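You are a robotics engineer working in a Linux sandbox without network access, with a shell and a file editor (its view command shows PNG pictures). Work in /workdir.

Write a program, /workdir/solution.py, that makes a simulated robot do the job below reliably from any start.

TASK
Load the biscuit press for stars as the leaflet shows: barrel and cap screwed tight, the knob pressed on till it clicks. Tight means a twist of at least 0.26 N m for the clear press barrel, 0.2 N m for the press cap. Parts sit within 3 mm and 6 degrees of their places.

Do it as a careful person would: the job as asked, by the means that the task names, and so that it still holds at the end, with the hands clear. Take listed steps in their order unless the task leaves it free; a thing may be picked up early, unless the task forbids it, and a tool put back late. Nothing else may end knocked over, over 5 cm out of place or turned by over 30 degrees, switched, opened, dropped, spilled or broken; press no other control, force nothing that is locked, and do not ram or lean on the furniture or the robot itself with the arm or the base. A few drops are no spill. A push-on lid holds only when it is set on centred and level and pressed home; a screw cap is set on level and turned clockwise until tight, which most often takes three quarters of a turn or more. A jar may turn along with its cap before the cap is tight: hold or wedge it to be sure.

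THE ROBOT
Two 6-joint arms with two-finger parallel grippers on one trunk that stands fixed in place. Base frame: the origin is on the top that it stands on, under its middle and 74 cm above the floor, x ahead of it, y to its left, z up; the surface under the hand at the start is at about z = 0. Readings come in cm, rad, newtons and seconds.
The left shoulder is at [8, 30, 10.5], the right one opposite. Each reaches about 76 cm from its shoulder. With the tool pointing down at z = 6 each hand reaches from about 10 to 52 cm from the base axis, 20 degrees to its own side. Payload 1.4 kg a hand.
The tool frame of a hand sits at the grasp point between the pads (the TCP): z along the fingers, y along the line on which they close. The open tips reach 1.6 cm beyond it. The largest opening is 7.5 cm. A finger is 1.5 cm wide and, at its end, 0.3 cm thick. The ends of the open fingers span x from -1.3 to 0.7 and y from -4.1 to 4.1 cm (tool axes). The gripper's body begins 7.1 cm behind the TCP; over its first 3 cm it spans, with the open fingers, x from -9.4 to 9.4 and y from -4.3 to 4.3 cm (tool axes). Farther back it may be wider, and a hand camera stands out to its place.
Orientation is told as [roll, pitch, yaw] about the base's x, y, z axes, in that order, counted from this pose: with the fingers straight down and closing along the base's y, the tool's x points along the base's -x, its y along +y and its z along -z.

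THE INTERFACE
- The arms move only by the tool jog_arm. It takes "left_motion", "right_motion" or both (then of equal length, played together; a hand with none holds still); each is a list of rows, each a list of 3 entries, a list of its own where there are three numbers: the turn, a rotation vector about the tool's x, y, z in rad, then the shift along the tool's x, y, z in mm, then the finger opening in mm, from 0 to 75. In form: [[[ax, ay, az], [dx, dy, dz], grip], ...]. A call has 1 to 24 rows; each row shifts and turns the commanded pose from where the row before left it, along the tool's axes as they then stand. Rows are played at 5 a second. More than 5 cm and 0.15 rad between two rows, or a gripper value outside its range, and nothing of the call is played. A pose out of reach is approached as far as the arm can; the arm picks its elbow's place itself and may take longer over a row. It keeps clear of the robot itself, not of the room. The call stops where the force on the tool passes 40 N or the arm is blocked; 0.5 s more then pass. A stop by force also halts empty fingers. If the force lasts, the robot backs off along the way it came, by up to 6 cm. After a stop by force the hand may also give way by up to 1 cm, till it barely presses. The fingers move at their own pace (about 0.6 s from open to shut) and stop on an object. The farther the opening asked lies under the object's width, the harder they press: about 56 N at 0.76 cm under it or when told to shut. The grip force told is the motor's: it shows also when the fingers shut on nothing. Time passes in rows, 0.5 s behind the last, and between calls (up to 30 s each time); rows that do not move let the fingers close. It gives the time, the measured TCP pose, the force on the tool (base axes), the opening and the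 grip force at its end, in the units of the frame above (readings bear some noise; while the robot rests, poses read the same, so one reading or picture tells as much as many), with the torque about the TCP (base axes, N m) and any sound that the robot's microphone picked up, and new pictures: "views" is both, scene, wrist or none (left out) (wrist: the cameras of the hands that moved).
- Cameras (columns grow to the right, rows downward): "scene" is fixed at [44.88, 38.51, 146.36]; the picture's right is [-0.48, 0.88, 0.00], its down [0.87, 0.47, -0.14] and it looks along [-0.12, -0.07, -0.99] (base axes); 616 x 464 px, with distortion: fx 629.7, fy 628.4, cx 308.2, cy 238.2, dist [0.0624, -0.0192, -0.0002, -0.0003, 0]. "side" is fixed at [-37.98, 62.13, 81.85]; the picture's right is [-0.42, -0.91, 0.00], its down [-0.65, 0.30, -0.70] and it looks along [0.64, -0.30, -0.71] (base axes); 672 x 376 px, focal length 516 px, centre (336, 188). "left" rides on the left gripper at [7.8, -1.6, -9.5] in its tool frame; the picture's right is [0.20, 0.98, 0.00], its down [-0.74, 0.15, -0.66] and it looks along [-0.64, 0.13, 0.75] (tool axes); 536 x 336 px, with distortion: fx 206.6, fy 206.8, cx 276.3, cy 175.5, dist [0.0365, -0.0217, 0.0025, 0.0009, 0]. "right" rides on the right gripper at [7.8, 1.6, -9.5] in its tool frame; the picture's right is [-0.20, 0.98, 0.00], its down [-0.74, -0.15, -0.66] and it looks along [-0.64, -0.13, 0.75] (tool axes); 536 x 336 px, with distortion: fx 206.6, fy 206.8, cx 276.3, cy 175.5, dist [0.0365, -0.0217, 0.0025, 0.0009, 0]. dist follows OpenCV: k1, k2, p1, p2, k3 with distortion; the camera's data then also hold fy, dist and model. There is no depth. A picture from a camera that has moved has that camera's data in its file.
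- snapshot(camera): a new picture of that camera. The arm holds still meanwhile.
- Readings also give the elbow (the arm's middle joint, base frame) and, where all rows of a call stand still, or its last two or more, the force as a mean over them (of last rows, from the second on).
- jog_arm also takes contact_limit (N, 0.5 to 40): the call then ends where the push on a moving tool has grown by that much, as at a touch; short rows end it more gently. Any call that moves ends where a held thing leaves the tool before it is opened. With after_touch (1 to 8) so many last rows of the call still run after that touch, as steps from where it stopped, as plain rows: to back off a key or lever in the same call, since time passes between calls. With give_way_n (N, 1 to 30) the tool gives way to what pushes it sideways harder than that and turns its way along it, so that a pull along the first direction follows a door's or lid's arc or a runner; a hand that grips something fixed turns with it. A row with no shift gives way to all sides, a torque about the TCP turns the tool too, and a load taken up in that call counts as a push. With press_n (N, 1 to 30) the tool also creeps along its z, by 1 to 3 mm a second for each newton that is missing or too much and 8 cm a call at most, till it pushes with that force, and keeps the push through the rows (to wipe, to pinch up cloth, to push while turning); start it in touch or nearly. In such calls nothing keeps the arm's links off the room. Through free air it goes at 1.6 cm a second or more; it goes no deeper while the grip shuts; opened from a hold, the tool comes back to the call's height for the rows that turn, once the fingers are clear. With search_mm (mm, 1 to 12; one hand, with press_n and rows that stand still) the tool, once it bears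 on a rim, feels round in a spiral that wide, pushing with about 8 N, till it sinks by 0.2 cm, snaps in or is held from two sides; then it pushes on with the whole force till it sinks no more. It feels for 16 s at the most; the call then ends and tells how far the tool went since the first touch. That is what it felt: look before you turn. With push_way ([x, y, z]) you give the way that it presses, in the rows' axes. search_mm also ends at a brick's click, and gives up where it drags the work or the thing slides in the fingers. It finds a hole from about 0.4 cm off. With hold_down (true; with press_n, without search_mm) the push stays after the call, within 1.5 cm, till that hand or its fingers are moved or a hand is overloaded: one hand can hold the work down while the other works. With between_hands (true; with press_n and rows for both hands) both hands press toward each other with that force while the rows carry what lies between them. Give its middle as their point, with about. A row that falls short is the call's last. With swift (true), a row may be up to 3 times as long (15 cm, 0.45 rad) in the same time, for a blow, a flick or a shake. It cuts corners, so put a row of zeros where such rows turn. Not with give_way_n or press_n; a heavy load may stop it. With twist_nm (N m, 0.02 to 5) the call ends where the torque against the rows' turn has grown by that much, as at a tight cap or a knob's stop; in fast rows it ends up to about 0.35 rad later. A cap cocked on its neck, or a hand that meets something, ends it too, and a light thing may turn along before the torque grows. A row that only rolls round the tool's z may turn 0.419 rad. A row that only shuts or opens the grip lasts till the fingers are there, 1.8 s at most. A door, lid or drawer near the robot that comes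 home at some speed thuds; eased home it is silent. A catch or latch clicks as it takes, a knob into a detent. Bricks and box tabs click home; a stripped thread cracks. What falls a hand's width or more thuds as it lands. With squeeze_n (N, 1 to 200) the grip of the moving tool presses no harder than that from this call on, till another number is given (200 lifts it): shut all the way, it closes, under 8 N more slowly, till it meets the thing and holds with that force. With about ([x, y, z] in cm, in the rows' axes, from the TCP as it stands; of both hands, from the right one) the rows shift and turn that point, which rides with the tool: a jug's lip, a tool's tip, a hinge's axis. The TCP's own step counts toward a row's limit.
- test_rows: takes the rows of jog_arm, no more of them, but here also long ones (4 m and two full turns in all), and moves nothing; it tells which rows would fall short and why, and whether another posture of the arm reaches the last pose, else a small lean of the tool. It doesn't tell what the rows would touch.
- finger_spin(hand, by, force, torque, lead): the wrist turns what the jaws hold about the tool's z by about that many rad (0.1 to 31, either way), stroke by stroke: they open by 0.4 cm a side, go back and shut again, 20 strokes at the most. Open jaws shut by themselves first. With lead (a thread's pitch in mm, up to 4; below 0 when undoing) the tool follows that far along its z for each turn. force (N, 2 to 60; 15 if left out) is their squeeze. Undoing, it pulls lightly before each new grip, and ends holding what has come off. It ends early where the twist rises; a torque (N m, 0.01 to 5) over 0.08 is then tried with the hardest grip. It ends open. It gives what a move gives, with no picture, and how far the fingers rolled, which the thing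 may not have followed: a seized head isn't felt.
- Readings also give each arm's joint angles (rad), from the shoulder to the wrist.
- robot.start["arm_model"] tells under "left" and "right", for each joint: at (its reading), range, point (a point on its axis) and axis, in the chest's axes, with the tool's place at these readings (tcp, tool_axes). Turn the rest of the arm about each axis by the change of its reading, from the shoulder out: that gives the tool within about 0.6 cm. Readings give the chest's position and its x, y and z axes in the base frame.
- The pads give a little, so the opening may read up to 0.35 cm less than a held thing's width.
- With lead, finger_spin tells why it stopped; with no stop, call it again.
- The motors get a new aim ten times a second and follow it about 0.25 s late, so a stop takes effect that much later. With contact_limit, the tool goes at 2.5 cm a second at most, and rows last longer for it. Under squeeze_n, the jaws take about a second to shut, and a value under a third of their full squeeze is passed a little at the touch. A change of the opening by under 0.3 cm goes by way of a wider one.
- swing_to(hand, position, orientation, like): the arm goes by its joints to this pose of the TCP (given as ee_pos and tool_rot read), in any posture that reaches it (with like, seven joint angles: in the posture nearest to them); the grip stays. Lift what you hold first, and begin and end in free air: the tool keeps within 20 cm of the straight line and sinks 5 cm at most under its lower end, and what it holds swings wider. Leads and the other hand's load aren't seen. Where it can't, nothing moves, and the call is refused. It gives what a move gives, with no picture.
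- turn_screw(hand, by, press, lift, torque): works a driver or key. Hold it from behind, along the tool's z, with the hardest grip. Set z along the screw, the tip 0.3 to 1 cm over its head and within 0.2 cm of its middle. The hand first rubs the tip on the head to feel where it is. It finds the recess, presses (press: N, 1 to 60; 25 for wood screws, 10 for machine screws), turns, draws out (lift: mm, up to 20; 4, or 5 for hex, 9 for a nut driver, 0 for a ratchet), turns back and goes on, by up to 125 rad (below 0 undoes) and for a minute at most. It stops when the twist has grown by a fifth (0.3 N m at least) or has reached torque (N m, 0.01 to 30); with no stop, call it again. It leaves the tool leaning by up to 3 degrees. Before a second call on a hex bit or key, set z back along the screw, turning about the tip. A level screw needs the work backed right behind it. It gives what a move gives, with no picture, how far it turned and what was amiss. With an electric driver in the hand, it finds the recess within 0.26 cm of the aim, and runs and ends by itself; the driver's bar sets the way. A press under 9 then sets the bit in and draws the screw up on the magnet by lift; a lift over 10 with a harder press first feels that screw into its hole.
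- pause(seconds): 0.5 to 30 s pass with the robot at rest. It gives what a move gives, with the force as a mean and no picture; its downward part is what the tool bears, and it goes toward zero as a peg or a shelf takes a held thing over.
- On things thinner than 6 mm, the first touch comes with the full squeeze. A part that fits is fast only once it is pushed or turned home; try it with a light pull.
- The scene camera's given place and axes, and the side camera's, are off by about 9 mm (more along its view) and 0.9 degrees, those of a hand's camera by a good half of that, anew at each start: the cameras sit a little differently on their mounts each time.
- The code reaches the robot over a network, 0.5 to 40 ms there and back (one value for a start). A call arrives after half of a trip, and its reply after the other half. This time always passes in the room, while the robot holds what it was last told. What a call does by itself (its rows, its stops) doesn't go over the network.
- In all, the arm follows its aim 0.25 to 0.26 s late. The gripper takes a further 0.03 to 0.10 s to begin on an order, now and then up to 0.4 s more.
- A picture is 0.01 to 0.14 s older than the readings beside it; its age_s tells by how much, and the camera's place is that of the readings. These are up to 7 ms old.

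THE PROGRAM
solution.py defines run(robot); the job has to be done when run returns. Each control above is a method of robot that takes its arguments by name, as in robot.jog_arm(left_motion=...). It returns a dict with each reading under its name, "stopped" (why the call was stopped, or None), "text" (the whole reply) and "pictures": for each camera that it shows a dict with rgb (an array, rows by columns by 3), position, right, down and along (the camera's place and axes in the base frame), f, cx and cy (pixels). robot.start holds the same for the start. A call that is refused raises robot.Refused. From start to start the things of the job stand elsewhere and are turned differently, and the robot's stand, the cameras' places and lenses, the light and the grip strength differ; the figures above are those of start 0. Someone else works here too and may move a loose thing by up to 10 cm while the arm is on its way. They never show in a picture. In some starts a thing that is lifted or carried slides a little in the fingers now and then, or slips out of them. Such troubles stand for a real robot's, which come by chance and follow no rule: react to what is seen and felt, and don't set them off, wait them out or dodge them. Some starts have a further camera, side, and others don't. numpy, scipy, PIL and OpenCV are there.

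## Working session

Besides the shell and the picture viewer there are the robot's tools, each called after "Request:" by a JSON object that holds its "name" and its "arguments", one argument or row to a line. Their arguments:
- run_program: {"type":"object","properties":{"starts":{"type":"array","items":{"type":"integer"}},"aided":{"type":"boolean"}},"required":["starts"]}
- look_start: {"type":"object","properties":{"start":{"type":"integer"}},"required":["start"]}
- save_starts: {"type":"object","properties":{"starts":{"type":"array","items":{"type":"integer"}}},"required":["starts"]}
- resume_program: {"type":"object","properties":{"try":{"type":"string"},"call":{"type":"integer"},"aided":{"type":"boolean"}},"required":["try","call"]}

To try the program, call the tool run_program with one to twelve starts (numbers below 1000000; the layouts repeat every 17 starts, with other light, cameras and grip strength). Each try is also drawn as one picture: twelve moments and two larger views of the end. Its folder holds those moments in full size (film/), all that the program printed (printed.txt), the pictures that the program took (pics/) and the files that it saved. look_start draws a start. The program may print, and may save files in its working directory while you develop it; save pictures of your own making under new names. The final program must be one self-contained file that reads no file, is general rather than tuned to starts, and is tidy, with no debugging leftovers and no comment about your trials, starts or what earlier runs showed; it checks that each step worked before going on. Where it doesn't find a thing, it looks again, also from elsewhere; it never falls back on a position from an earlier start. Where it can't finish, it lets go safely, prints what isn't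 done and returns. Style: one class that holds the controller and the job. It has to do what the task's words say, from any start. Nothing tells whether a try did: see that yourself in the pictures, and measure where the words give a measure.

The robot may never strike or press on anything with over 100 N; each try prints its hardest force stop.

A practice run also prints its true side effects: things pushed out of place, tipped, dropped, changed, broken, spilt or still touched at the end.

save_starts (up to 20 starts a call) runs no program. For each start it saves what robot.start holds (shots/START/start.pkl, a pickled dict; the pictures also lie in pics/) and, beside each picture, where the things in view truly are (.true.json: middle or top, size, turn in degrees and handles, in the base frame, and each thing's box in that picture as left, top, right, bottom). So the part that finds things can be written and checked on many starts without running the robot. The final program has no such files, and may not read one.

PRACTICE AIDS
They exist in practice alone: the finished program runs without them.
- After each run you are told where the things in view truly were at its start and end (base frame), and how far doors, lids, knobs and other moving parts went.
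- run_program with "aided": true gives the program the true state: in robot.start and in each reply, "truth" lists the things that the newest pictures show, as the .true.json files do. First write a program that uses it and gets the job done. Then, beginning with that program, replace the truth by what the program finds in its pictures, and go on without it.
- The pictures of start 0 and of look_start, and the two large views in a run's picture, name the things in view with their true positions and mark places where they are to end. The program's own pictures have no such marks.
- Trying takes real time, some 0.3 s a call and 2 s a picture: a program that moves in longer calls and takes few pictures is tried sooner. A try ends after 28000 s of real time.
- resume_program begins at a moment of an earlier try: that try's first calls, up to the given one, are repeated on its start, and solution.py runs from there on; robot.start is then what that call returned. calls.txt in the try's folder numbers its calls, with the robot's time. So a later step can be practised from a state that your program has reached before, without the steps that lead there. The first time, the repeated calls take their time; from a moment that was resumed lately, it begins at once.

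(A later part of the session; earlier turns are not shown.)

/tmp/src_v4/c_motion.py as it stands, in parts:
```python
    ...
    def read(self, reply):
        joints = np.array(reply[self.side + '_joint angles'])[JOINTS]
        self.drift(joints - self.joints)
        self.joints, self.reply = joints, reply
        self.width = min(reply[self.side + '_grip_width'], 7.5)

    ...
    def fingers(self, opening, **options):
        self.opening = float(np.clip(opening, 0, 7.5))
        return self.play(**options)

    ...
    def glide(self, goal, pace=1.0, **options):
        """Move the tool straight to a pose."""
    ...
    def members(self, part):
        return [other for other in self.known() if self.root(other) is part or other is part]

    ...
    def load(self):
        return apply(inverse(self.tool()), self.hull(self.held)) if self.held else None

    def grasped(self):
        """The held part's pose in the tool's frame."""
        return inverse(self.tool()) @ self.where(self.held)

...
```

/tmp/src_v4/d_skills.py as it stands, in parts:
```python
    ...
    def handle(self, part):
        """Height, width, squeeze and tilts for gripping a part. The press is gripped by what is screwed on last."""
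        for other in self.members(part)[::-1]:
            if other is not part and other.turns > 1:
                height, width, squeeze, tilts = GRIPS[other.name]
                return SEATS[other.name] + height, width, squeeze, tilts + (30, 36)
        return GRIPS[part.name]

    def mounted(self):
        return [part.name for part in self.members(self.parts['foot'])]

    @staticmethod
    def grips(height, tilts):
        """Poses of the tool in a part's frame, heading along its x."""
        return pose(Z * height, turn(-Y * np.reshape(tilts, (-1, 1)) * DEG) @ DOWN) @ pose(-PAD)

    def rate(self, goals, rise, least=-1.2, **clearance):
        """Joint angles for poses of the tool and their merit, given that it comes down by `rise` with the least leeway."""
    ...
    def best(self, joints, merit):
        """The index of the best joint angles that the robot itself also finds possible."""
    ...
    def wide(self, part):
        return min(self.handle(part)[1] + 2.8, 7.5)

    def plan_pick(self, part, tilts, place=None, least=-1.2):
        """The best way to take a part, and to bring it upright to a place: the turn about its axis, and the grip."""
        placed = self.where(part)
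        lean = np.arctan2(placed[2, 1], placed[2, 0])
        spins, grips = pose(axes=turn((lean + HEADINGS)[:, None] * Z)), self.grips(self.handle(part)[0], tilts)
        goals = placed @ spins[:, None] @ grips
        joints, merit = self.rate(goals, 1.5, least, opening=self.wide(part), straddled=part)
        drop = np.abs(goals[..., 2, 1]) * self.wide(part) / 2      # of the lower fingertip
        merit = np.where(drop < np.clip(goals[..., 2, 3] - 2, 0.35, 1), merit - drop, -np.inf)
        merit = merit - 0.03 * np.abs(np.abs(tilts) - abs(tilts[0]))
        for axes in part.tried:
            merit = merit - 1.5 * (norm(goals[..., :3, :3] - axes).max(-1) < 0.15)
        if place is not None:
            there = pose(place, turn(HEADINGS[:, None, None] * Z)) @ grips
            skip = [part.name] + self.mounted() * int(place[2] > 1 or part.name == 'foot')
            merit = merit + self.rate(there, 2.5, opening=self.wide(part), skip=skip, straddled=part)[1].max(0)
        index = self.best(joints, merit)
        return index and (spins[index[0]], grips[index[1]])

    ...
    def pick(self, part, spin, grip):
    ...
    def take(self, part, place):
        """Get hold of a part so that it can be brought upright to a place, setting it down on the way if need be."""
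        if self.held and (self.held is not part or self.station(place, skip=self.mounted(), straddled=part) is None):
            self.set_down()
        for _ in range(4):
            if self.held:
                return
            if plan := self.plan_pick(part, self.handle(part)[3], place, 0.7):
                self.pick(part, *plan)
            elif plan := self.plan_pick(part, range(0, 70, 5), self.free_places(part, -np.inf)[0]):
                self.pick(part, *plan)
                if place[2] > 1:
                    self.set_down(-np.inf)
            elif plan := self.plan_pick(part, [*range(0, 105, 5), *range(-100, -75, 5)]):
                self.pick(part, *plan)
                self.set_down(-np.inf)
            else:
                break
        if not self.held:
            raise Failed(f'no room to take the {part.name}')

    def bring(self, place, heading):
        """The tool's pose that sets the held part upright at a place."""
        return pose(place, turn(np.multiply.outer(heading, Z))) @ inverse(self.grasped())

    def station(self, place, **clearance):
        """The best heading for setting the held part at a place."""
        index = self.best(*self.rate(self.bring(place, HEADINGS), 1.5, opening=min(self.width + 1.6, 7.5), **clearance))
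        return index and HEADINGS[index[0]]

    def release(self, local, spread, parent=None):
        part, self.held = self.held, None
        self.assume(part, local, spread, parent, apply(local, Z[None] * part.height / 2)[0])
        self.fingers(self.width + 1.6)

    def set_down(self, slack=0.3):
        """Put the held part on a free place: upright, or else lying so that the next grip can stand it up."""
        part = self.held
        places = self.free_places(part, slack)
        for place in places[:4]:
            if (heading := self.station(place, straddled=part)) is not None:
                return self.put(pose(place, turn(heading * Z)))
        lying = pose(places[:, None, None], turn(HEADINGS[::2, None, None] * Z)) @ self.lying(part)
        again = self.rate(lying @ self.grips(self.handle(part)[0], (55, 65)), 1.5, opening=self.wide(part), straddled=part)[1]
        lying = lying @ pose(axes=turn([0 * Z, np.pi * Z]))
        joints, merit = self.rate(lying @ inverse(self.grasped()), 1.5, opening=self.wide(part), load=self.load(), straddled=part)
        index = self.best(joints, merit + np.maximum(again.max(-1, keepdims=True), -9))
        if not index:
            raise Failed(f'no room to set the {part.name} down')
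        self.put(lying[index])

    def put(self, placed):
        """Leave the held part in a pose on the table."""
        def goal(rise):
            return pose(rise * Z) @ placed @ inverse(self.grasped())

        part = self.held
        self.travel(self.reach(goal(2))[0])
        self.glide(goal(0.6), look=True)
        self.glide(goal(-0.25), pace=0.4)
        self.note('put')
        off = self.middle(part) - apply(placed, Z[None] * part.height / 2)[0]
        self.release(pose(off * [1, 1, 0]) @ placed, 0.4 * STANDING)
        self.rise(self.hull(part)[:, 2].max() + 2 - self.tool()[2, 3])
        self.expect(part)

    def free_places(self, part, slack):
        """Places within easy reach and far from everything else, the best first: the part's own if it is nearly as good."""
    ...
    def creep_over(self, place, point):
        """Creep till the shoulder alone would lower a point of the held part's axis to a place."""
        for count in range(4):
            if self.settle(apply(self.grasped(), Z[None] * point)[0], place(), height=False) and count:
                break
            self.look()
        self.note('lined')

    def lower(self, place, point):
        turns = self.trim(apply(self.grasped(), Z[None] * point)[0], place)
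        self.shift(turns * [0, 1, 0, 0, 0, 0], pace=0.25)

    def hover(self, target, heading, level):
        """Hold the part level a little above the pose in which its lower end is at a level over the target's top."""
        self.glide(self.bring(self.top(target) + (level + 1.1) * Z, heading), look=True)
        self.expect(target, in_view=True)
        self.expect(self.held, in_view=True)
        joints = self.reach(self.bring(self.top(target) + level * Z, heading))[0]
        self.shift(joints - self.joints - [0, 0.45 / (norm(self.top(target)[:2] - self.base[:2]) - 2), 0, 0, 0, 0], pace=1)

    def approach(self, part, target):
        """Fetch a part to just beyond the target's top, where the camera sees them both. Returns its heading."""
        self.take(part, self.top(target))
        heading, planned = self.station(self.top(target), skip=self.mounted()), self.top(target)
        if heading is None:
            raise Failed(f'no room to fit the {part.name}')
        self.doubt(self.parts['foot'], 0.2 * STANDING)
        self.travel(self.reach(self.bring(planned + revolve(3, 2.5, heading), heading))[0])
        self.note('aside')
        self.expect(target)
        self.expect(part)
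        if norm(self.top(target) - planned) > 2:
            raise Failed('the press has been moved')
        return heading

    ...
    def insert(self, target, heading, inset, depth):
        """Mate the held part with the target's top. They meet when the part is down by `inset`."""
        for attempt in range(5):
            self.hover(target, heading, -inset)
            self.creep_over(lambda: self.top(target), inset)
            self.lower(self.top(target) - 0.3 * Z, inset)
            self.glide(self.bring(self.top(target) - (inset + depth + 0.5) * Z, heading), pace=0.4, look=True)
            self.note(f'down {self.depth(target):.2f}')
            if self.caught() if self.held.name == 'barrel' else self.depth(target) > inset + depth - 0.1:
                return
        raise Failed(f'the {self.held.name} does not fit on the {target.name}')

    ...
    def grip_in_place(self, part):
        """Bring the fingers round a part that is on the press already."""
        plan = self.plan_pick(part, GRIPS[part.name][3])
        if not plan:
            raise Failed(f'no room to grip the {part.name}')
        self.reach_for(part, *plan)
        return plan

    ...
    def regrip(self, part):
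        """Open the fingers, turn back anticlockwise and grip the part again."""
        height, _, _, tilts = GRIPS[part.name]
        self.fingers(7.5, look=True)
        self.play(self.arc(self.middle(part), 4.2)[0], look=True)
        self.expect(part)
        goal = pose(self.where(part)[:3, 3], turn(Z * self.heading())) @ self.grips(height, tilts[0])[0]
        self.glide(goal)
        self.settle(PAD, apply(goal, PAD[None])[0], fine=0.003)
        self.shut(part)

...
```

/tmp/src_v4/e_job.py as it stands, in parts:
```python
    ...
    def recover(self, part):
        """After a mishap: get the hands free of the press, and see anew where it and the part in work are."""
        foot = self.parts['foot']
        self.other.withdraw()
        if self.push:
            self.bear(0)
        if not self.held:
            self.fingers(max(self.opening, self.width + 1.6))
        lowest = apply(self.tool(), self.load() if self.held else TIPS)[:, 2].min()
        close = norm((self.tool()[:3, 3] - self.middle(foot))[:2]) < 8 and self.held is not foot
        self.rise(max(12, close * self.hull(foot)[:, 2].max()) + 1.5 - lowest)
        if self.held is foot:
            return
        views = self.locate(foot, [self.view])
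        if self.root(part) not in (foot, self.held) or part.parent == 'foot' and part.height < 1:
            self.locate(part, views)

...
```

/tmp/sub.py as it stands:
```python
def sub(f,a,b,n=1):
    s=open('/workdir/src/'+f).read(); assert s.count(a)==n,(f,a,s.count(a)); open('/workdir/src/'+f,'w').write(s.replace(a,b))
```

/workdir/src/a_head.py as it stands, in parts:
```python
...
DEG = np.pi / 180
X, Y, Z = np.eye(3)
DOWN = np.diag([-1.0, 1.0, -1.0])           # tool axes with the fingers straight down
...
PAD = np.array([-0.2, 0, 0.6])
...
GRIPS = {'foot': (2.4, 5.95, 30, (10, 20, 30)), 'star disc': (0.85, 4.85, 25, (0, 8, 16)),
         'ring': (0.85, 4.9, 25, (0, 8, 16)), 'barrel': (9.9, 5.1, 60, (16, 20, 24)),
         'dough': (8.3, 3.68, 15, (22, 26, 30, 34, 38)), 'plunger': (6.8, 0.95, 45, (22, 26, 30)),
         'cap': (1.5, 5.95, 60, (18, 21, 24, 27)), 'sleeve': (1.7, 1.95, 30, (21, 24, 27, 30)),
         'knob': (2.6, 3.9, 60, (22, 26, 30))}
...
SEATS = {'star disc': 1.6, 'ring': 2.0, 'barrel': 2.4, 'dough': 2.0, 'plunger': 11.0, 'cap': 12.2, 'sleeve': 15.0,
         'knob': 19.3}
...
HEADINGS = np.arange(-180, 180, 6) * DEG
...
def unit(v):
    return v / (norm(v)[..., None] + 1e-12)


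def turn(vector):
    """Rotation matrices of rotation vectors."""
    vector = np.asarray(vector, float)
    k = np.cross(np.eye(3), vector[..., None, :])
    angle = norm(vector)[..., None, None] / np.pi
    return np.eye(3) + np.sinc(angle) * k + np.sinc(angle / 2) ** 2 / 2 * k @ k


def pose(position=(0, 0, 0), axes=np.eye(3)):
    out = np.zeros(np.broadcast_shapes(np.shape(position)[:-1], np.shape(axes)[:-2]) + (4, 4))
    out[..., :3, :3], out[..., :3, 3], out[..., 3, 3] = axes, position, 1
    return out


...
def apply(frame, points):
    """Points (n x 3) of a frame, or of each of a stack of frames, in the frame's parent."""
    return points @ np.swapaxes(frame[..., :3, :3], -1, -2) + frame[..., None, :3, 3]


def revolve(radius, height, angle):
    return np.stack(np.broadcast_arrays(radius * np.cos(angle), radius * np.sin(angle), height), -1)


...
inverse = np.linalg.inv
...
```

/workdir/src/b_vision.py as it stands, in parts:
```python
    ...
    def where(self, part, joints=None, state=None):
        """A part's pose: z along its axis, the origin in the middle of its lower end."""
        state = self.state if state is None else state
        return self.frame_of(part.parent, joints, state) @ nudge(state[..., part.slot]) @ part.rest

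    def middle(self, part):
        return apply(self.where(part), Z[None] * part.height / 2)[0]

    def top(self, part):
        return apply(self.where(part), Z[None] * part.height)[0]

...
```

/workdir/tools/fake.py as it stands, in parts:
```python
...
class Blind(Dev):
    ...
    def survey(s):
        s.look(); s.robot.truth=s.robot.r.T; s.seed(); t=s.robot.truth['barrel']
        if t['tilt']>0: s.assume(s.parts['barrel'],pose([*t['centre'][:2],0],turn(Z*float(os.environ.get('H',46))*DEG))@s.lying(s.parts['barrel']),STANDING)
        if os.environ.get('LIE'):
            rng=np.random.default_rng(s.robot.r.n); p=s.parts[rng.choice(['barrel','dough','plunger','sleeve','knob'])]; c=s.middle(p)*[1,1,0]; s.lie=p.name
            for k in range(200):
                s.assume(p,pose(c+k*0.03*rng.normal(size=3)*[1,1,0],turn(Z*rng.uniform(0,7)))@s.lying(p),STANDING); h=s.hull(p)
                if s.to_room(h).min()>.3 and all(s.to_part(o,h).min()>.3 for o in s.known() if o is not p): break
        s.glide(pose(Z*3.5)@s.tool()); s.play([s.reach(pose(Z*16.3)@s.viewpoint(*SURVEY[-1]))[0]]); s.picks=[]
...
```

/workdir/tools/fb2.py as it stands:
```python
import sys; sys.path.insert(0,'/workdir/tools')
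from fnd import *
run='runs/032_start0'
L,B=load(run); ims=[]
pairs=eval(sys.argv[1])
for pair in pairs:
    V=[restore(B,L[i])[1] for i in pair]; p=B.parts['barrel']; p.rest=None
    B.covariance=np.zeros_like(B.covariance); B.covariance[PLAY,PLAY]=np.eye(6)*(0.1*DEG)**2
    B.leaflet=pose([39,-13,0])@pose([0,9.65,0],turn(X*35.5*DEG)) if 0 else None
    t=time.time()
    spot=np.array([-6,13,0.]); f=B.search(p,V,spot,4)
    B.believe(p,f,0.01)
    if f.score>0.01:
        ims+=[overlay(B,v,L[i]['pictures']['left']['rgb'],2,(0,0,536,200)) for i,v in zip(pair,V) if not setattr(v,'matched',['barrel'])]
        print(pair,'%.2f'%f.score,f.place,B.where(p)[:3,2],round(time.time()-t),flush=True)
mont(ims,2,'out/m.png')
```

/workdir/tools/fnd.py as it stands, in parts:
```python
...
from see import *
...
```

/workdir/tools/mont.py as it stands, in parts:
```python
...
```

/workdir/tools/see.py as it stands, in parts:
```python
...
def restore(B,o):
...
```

View /workdir/out/m.png

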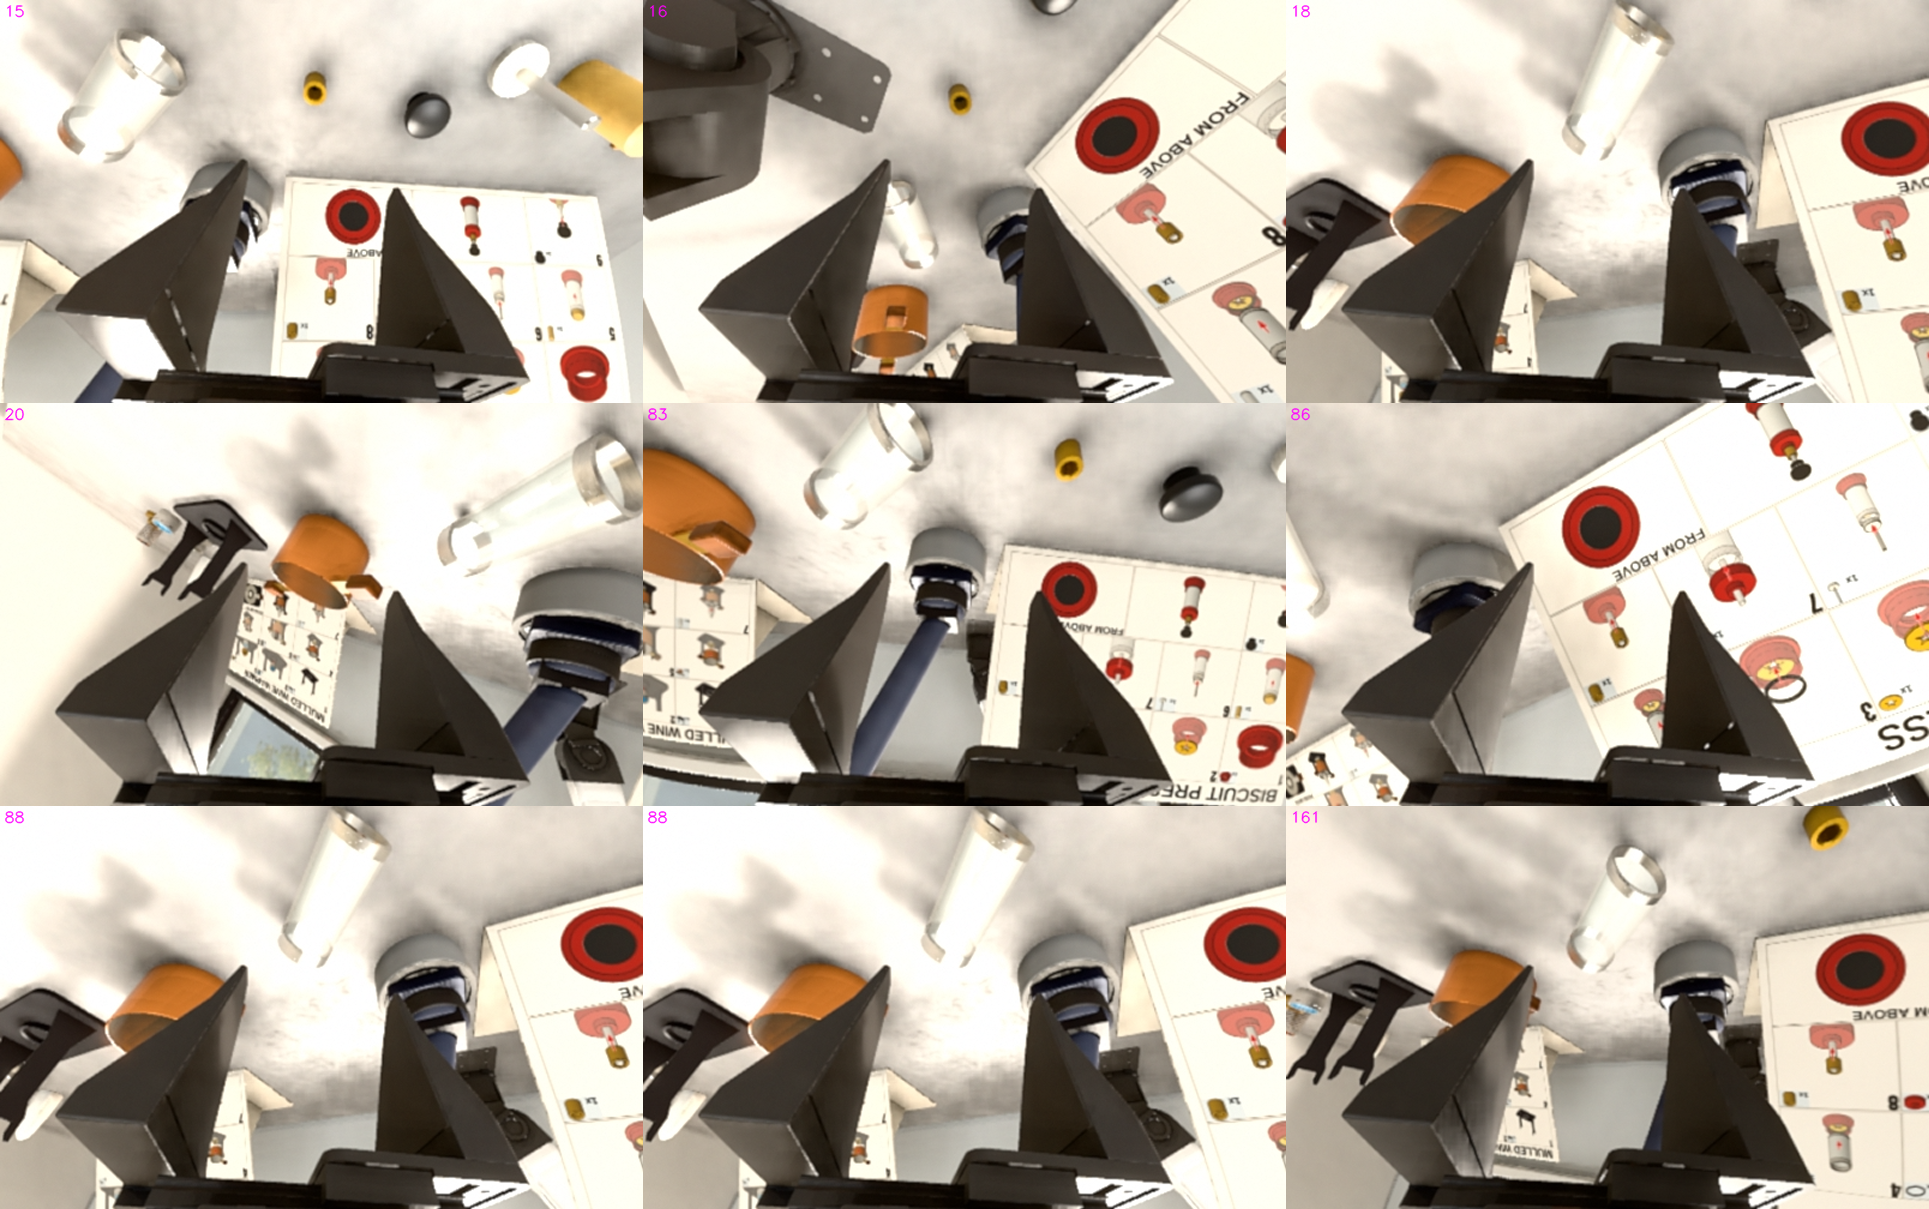

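```bash
cd /workdir; python3 tools/fb2.py "[(15,16),(18,20),(83,88),(161,163)]"; python3 -c "
import json,glob
for f in glob.glob('shots/0/pics/*.true.json'):
    for t in json.load(open(f))['things']:
        if 'barrel' in t['name']: print(f,t)"
```

```text
(15, 16) 0.29 [-5.61 12.71  2.54] [-0.78 -0.63  0.  ] 2
(18, 20) 0.30 [-6.32 13.14  2.52] [-0.77 -0.63  0.  ] 2
(83, 88) 0.35 [-6.03 13.05  2.53] [-0.77 -0.64  0.  ] 2
(161, 163) 0.34 [-6.18 13.33  2.54] [-0.76 -0.65  0.  ] 2
shots/0/pics/000_side.true.json {'name': 'clear press barrel', 'centre': [-5.9, 12.7, 2.5], 'size': [5.2, 5.2, 11.0], 'yaw': 130.0, 'tilt': 90, 'foot_top_z': [-0.6, 5.6], 'box': [473, 273, 544, 322]}
shots/0/pics/000_scene.true.json {'name': 'clear press barrel', 'centre': [-5.9, 12.7, 2.5], 'size': [5.2, 5.2, 11.0], 'yaw': 130.0, 'tilt': 90, 'foot_top_z': [-0.6, 5.6], 'box': [297, 65, 327, 117]}
shots/0/pics/000_right.true.json {'name': 'clear press barrel', 'centre': [-5.9, 12.7, 2.5], 'size': [5.2, 5.2, 11.0], 'yaw': 130.0, 'tilt': 90, 'foot_top_z': [-0.6, 5.6]}
shots/0/pics/000_left.true.json {'name': 'clear press barrel', 'centre': [-5.9, 12.7, 2.5], 'size': [5.2, 5.2, 11.0], 'yaw': 130.0, 'tilt': 90, 'foot_top_z': [-0.6, 5.6]}
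```

View /workdir/out/m.png

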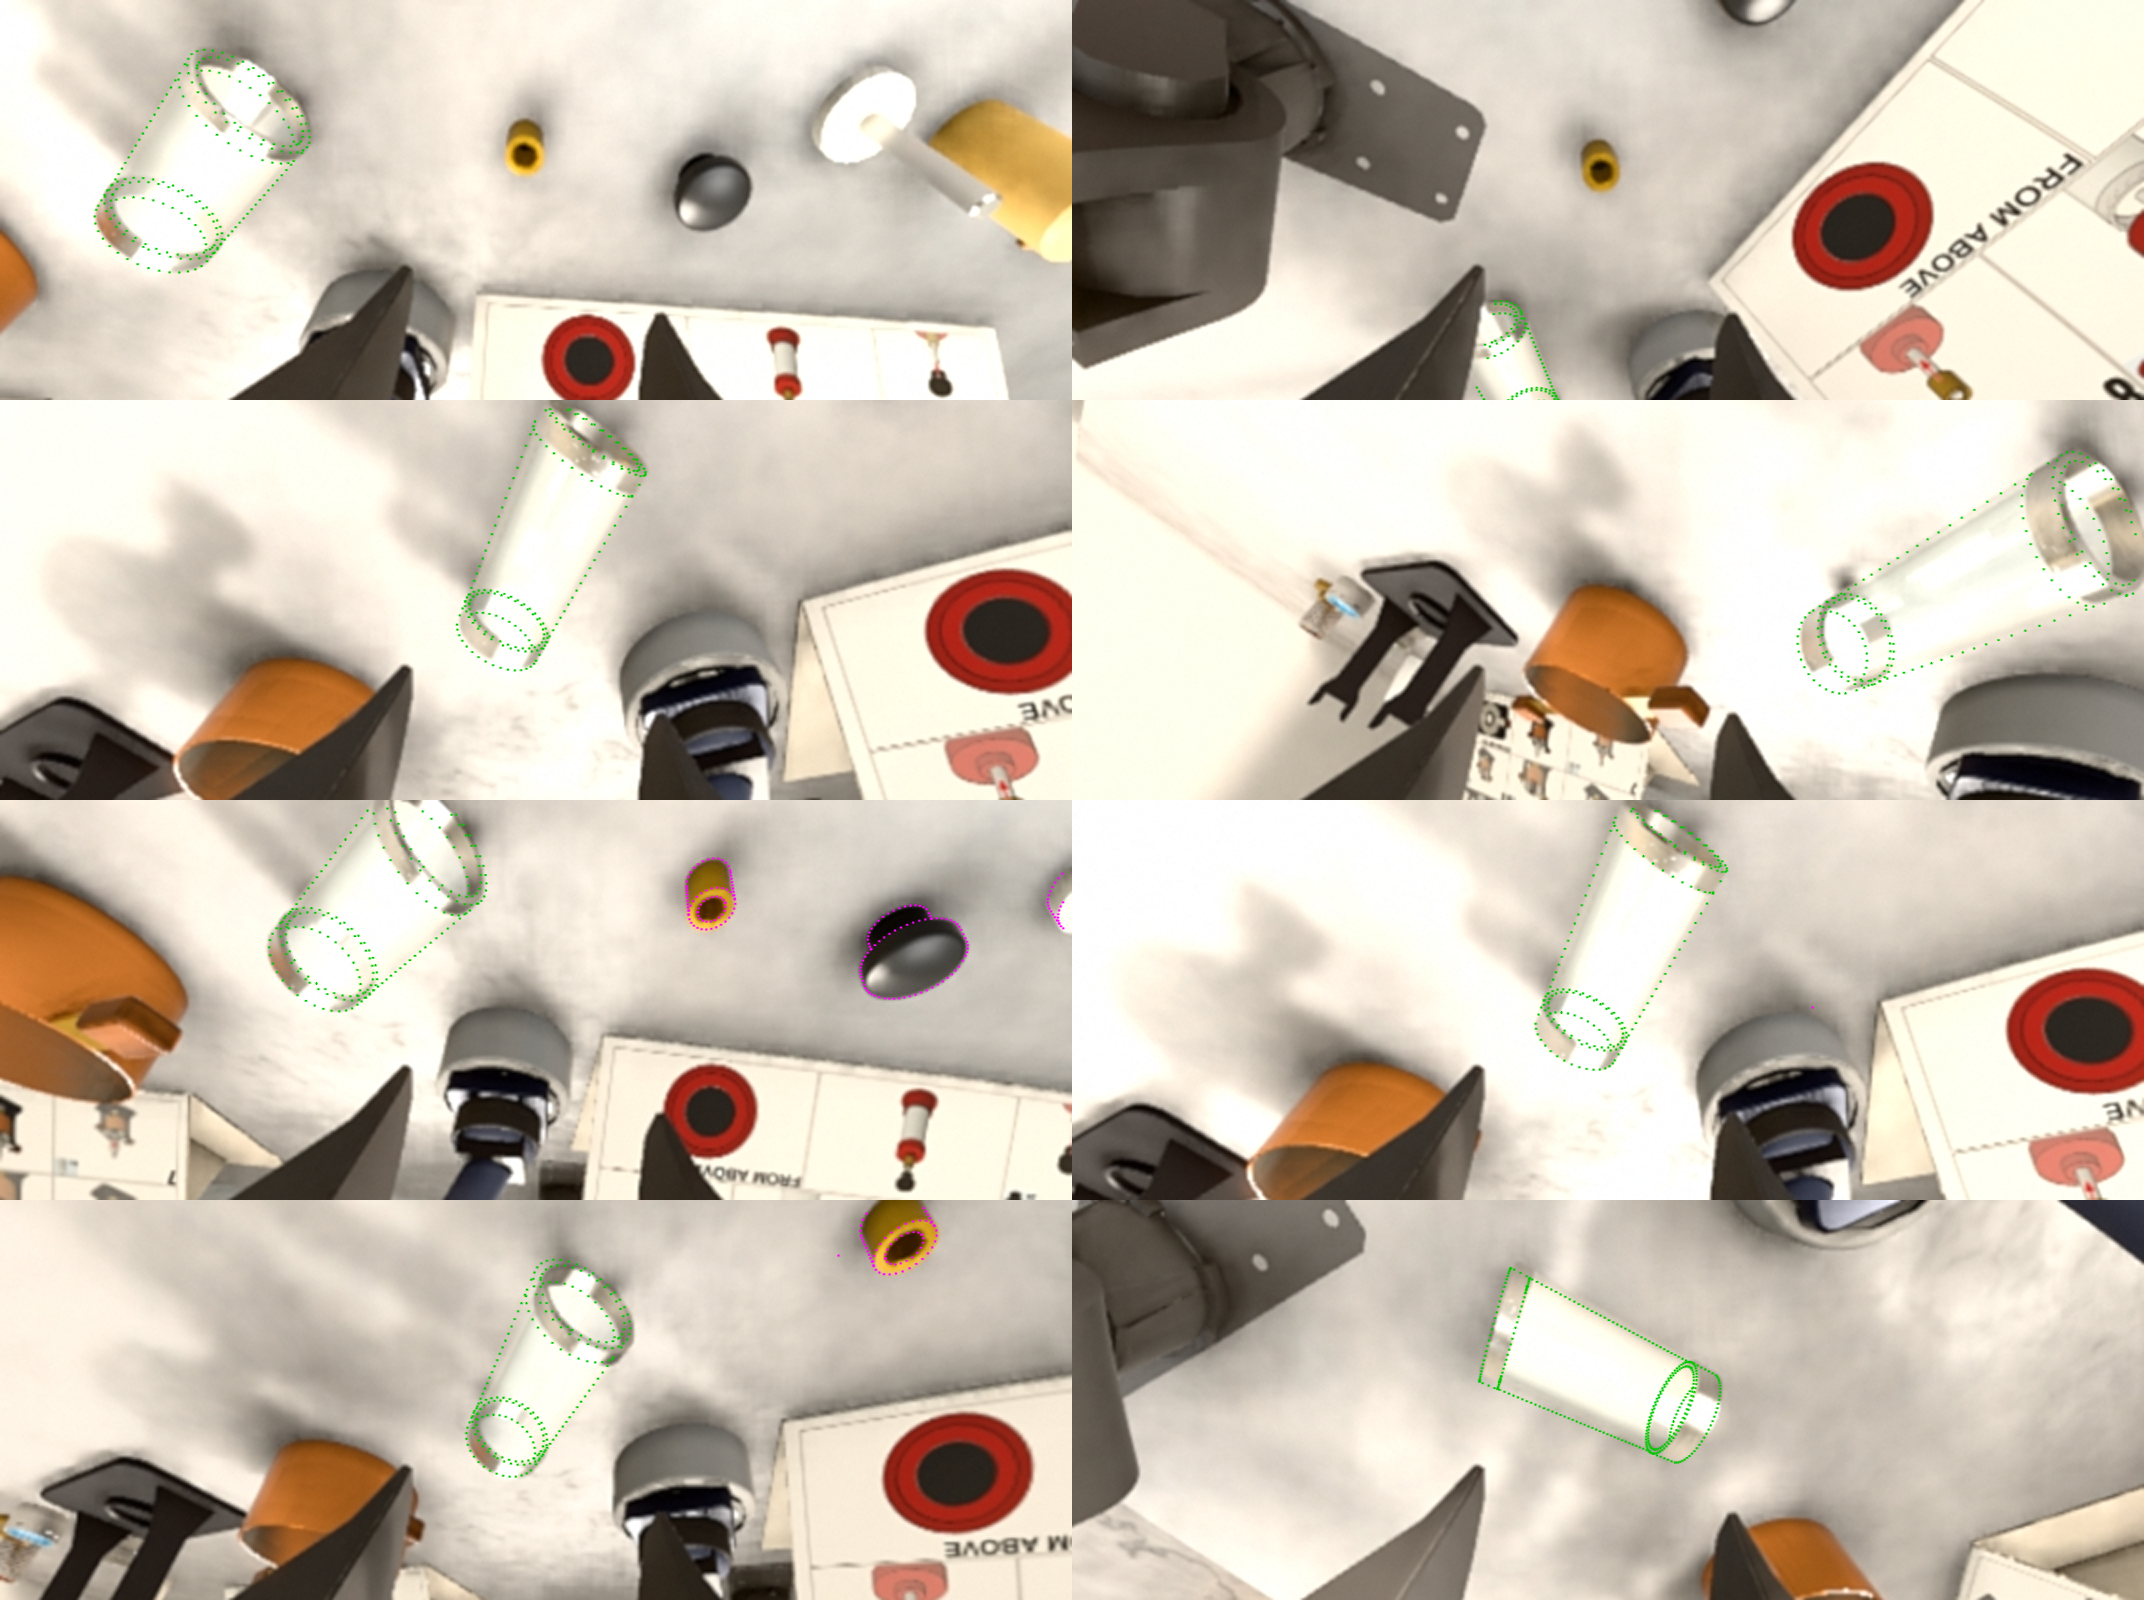

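```bash
cd /workdir; cat > /tmp/t1.py <<'E'
import sys; sys.path.insert(0,'/workdir/tools')
from see import *
np.set_printoptions(precision=2,suppress=True,linewidth=200)
for run in ('027_start0','032_start0'):
    L,B=load('runs/'+run); last=None
    for i,o in enumerate(L):
        if 'snap' in o and o['snap']['side']=='left' and 'left' in (o.get('pictures') or {}) and 'barrel' in o['snap']['parts']:
            restore(B,o); p=B.parts['barrel']; t=[t for t in o.get('truth') or [] if 'barrel' in t['name']]
            s=(B.where(p)[:3,2].round(1).tolist(),p.parent)
            if s!=last and i<330: print(run,i,B.middle(p),B.where(p)[:3,2],p.parent,t and {k:t[0][k] for k in('centre','yaw','tilt')})
            last=s
E
python3 /tmp/t1.py | head -40; grep -n "barr" runs/027_start0/dev.txt | cut -c1-200 | head -20
```

```text
027_start0 28 [-5.1  14.31  2.52] [0.78 0.63 0.01] None {'centre': [-5.9, 12.7, 2.5], 'yaw': 130.0, 'tilt': 90}
027_start0 101 [-5.96 13.28  5.07] [ 0.77  0.63 -0.03] hand {'centre': [-5.8, 12.8, 4.8], 'yaw': 130.0, 'tilt': 90}
027_start0 102 [-5.86 13.3  16.83] [ 0.76  0.61 -0.22] hand {'centre': [-5.7, 12.8, 16.6], 'yaw': 128.0, 'tilt': 78}
027_start0 105 [27.55 21.72 19.28] [-0.78 -0.16 -0.6 ] hand {'centre': [27.8, 21.5, 19.1], 'yaw': -97.0, 'tilt': 54}
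027_start0 107 [39.96 27.09 17.77] [-0.63 -0.74 -0.25] hand {'centre': [40.0, 27.0, 17.3], 'yaw': -44.0, 'tilt': 78}
032_start0 97 [-6.16 13.16  2.51] [-0.77 -0.63  0.01] None {'centre': [-5.9, 12.7, 2.5], 'yaw': 130.0, 'tilt': 90}
9:[16] find barrel 0.36 [-6.21 13.21  2.52] [-5.9, 12.7, 2.5]
12:[16] find barrel 0.36 [-6.33 13.34  2.52] [-5.9, 12.7, 2.5]
13:[20] find barrel 0.38 [-5.08 14.3   2.52] [-5.9, 12.7, 2.5]
28:== barrel after call 90 t=153.4
29:[101] picked F=[-0 -0 -2] w=4.87 | barr [-5.8 12.8 4.8] t90 d[-0.16 0.48 0.27] t91.5 ev0.34 | foot [27.8 31.2 1.6] t0 d[-0.02 0.22 -0.00] t0.0
30:[101] FAILED no room to set the barrel down F=[-0 -0 -2] w=4.87 | barr [-5.8 12.8 4.8] t90 d[-0.16 0.48 0.27] t91.5 ev0.34 | foot [27.8 31.2 1.6] t0 d[-0.02 0.22 -0.00] t0.0
33:[107] FAILED no room to set the barrel down F=[-2 0 -1] w=4.88 | barr [40.0 27.0 17.3] t78 d[0.03 0.31 0.36] t104.5 ev0.32 | foot [27.8 31.2 1.6] t0 d[-0.01 0.25 -0.00] t0.0 ev0.67
35:[108] FAILED no room to set the barrel down F=[-0 -0 -1] w=4.88 | barr [39.9 27.1 17.6] t78 d[-0.02 0.18 0.27] t103.8 ev0.41 | foot [27.8 31.2 1.6] t0 d[0.07 0.23 -0.00] t0.0 ev0.69
37:[109] FAILED no room to set the barrel down F=[-1 -1 -1] w=4.88 | barr [39.7 27.1 17.8] t79 d[-0.01 0.27 0.24] t103.2 ev0.40 | foot [27.8 31.2 1.6] t0 d[0.03 0.26 -0.00] t0.0 ev0.70
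39:[110] FAILED no room to set the barrel down F=[-1 -1 -1] w=4.88 | barr [39.6 27.3 18.1] t79 d[0.00 0.14 0.19] t102.8 ev0.39 | foot [27.8 31.2 1.6] t0 d[0.07 0.21 -0.00] t0.0 ev0.69
41:[111] FAILED no room to set the barrel down F=[-2 0 -3] w=4.88 | barr [39.5 27.3 18.4] t79 d[-0.01 0.13 0.18] t102.5 ev0.38 | foot [27.8 31.2 1.6] t0 d[0.06 0.17 -0.00] t0.0 ev0.69
```

```bash
cd /workdir; cat > /tmp/e3.py <<'E'
exec(open('/tmp/sub.py').read())
sub('d_skills.py','''    def grips(height, tilts):
        """Poses of the tool in a part's frame, heading along its x."""
        return pose(Z * height, turn(-Y * np.reshape(tilts, (-1, 1)) * DEG) @ DOWN) @ pose(-PAD)
''','''    def grips(heights, tilts):
        """Poses of the tool in a part's frame, heading along its x."""
        axes = turn(-Y * np.reshape(tilts, (-1, 1)) * DEG) @ DOWN
        return pose(Z * np.reshape(heights, (-1, 1, 1)), axes).reshape(-1, 4, 4) @ pose(-PAD)

    def leanings(self, part):
        """Poses in which a part may be let go to stand at the origin: upright, or leaning so little that it falls back."""
        edge, height = part.drums[0][0] * X, max(SEATS.get(other.name, 0) * (other is not part) + other.height
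                                                 for other in self.members(part))
        leans = np.array([[0], [0.3], [0.55]]) * np.arctan2(edge[0], height / 2)
        return pose(edge, turn(leans * Y)) @ pose(-edge)
''')
sub('d_skills.py','''    def plan_pick(self, part, tilts, place=None, least=-1.2):
        """The best way to take a part, and to bring it upright to a place: the turn about its axis, and the grip."""
        placed = self.where(part)
        lean = np.arctan2(placed[2, 1], placed[2, 0])
        spins, grips = pose(axes=turn((lean + HEADINGS)[:, None] * Z)), self.grips(self.handle(part)[0], tilts)
''','''    def plan_pick(self, part, grips, place=None, least=-1.2):
        """The best way to take a part, and to stand it at a place: the turn about its axis, and the grip."""
        placed = self.where(part)
        spins = pose(axes=turn((np.arctan2(placed[2, 1], placed[2, 0]) + HEADINGS)[:, None] * Z))
''')
sub('d_skills.py','''        merit = merit - 0.03 * np.abs(np.abs(tilts) - abs(tilts[0]))
''','''        merit = merit - 1.7 * np.abs(np.arccos(-grips[:, 2, 2]) - np.arccos(-grips[0, 2, 2]))
''')
sub('d_skills.py','''        if place is not None:
            there = pose(place, turn(HEADINGS[:, None, None] * Z)) @ grips
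            skip = [part.name] + self.mounted() * int(place[2] > 1 or part.name == 'foot')
            merit = merit + self.rate(there, 2.5, opening=self.wide(part), skip=skip, straddled=part)[1].max(0)
''','''        usable = np.isfinite(merit).any(0)
        if place is not None and usable.any():
            ends = pose(place, turn(HEADINGS[::2, None, None, None] * Z))
            ends = ends if place[2] > 1 else ends @ self.leanings(part)[:, None]
            skip = [part.name] + self.mounted() * int(place[2] > 1 or part.name == 'foot')
            there = self.rate(ends @ grips[usable], 2.5, opening=self.wide(part), skip=skip, straddled=part)[1].max(0)
            merit[:, usable] += (there - np.arange(len(there))[:, None]).max(0)
''')
sub('d_skills.py','''        for _ in range(4):
            if self.held:
                return
            if plan := self.plan_pick(part, self.handle(part)[3], place, 0.7):
                self.pick(part, *plan)
            elif plan := self.plan_pick(part, range(0, 70, 5), self.free_places(part, -np.inf)[0]):
                self.pick(part, *plan)
                if place[2] > 1:
                    self.set_down(-np.inf)
            elif plan := self.plan_pick(part, [*range(0, 105, 5), *range(-100, -75, 5)]):
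''','''        height, _, _, tilts = self.handle(part)
        heights = height * np.array([1, 0.75, 0.55] if part.height > 5 else [1])
        for _ in range(4):
            if self.held:
                return
            if part.name in ('dough', 'sleeve') and self.where(part)[:3, 2] @ unit(self.middle(part) - self.base + Z) < 0:
                part.rest = part.rest @ pose(Z * part.height, turn(X * np.pi))      # either end will do for the top
            if plan := self.plan_pick(part, self.grips(height, tilts), place, 0.7):
                self.pick(part, *plan)
            elif plan := self.plan_pick(part, self.grips(heights[:2], range(0, 85, 5)), self.free_places(part, -np.inf)[0]):
                self.pick(part, *plan)
                if place[2] > 1:
                    self.set_down(-np.inf)
            elif plan := self.plan_pick(part, self.grips(heights, [*range(0, 120, 5), *range(-110, -65, 5)])):
''')
sub('d_skills.py','''        for place in places[:4]:
            if (heading := self.station(place, straddled=part)) is not None:
                return self.put(pose(place, turn(heading * Z)))
''','''        for leaning in self.leanings(part):
            for place in places[:4]:
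                ends = pose(place, turn(HEADINGS[:, None] * Z))
                if index := self.best(*self.rate(ends @ leaning @ inverse(self.grasped()), 1.5, opening=self.loose(), straddled=part)):
                    return self.put(ends[index], leaning)
''')
sub('d_skills.py','''    def put(self, placed):
        """Leave the held part in a pose on the table."""
        def goal(rise):
            return pose(rise * Z) @ placed @ inverse(self.grasped())
''','''    def put(self, placed, leaning=np.eye(4)):
        """Leave the held part in a pose on the table, or leaning so that it falls into that pose."""
        def goal(rise):
            return pose(rise * Z) @ placed @ leaning @ inverse(self.grasped())
''')
sub('d_skills.py','''        off = self.middle(part) - apply(placed, Z[None] * part.height / 2)[0]
''','''        off = self.middle(part) - apply(placed @ leaning, Z[None] * part.height / 2)[0]
''')
sub('d_skills.py','''    def station(self, place, **clearance):
        """The best heading for setting the held part at a place."""
        index = self.best(*self.rate(self.bring(place, HEADINGS), 1.5, opening=min(self.width + 1.6, 7.5), **clearance))
''','''    def loose(self):
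        return min(self.width + 1.6, 7.5)

    def station(self, place, **clearance):
        """The best heading for setting the held part at a place."""
        index = self.best(*self.rate(self.bring(place, HEADINGS), 1.5, opening=self.loose(), skip=self.mounted(), **clearance))
''')
sub('d_skills.py',"self.station(place, skip=self.mounted(), straddled=part)","self.station(place, straddled=part)")
sub('d_skills.py',"self.station(self.top(target), skip=self.mounted())","self.station(self.top(target))")
sub('d_skills.py',"        self.fingers(self.width + 1.6)\n","        self.fingers(self.loose())\n")
sub('e_job.py',"max(self.opening, self.width + 1.6)","max(self.opening, self.loose())")
sub('d_skills.py',"        plan = self.plan_pick(part, GRIPS[part.name][3])\n","        height, _, _, tilts = GRIPS[part.name]\n        plan = self.plan_pick(part, self.grips(height, tilts))\n")
sub('d_skills.py','''        """Mate the held part with the target's top. They meet when the part is down by `inset`."""
        for attempt in range(5):
            self.hover(target, heading, -inset)
            self.creep_over(lambda: self.top(target), inset)
            self.lower(self.top(target) - 0.3 * Z, inset)
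            self.glide(self.bring(self.top(target) - (inset + depth + 0.5) * Z, heading), pace=0.4, look=True)
''','''        """Mate the held part with the target's top, or else feel round it. They meet when the part is down by `inset`."""
        for off in revolve(np.array([0, 0, 0.15, 0.15, 0.15, 0.15]), 0, heading + np.array([0, 0, 0, 2, 1, 3]) * np.pi / 2):
            self.hover(target, heading, -inset)
            self.creep_over(lambda: self.top(target) + off, inset)
            self.lower(self.top(target) + off - 0.3 * Z, inset)
            self.glide(self.bring(self.top(target) + off - (inset + depth + 0.5) * Z, heading), pace=0.4, look=True)
''')
E
python3 /tmp/e3.py; sed -i "s/os.environ.get('H',46)/os.environ.get('H',220)/" tools/fake.py; time ./par.sh tools/fake.py 0 1 2 3 4 5 6 7 8 9 10 11 12 13 14 15 16
```

```text
The press is loaded for stars.
1 317 130 24 463 14 [31.36 17.88] q3 0.52 fo10 st0 ri0 ba16 do55 do22 pl22 ca21 sl24 kn0 kn26 
The press is loaded for stars.
0 317 130 24 467 17 [31.36 17.88] q3 0.91 fo10 st0 ri0 ba100 ba65 ba16 do26 pl22 ca24 sl24 kn30 
The press is loaded for stars.
2 305 123 22 448 13 [31.36 17.88] q3 0.59 fo10 st0 ri0 ba16 do55 do22 pl22 ca24 sl24 kn26 
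The press is loaded for stars.
3 308 123 22 456 13 [31.36 17.88] q3 0.53 st0 ri0 ba16 do30 pl22 ca0(1.1) ca24 sl0 sl24 kn26 
The press is loaded for stars.
4 298 116 20 440 11 [31.36 17.88] q3 0.71 fo10 st0 ri0 ba16 do22 pl22 ca24 sl24 kn26 
The press is loaded for stars.
5 300 116 20 447 11 [31.36 17.88] q3 0.86 fo10 st0 ri0 ba16 do22 pl22 ca24(1.2) sl24 kn26 
The press is loaded for stars.
6 307 123 22 452 14 [31.94 31.81] q3 0.54 fo10 st0 ri0 ba16 do34 pl22 ca24 sl0 sl24 kn26 
The press is loaded for stars.
7 294 116 20 436 12 [23.99  8.55] q3 0.53 fo30 st0 ri0 ba16 do38 pl22 ca24 sl24 kn26 
The press is loaded for stars.
8 295 116 20 446 12 [31.36 17.88] q3 0.74 fo10 st0 ri0 ba16 do26 pl22 ca27 sl24 kn26 
The press is loaded for stars.
9 285 109 18 427 11 [31.36 17.88] q3 0.72 st0 ri0 ba16 do22 pl22 ca27 sl24 kn30 
The press is loaded for stars.
10 289 111 18 429 11 [31.36 17.88] q3 0.58 st0 ri0 ba16 do26 pl22 ca24 sl24 kn26 
The press is loaded for stars.
11 297 116 20 440 12 [31.36 17.88] q3 0.55 fo10 st0 ri0 ba16 do34 pl22 ca24(1.3) sl30 kn26 
The press is loaded for stars.
12 295 116 20 432 11 [24.7  11.94] q3 0.82 fo10 st0 ri0 ba16 do26 pl22(1.3) ca27 sl24 kn26 
The press is loaded for stars.
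13 298 116 20 452 12 [22.72 10.08] q3 0.75 fo10 st0 ri0 ba16 do22 pl22 ca24(1.3) sl24 kn26 
The press is loaded for stars.
15 297 116 20 440 12 [32.93 31.88] q3 0.53 fo10 st0 ri0 ba16 do38 pl22 ca21(1.1) sl24 kn26 
The press is loaded for stars.
14 317 130 24 466 15 [31.36 17.88] q3 0.60 fo10 st0 ri0 ba16 do45 do22 pl22 ca24 sl24 kn0 kn26 
The press is loaded for stars.
16 295 116 20 444 11 [32.93 31.88] q3 0.56 fo10 st16 ri8 ba16 do38 pl22 ca27 sl24 kn26 
real	1m54.946s
user	3m34.724s
sys	0m1.934s
```

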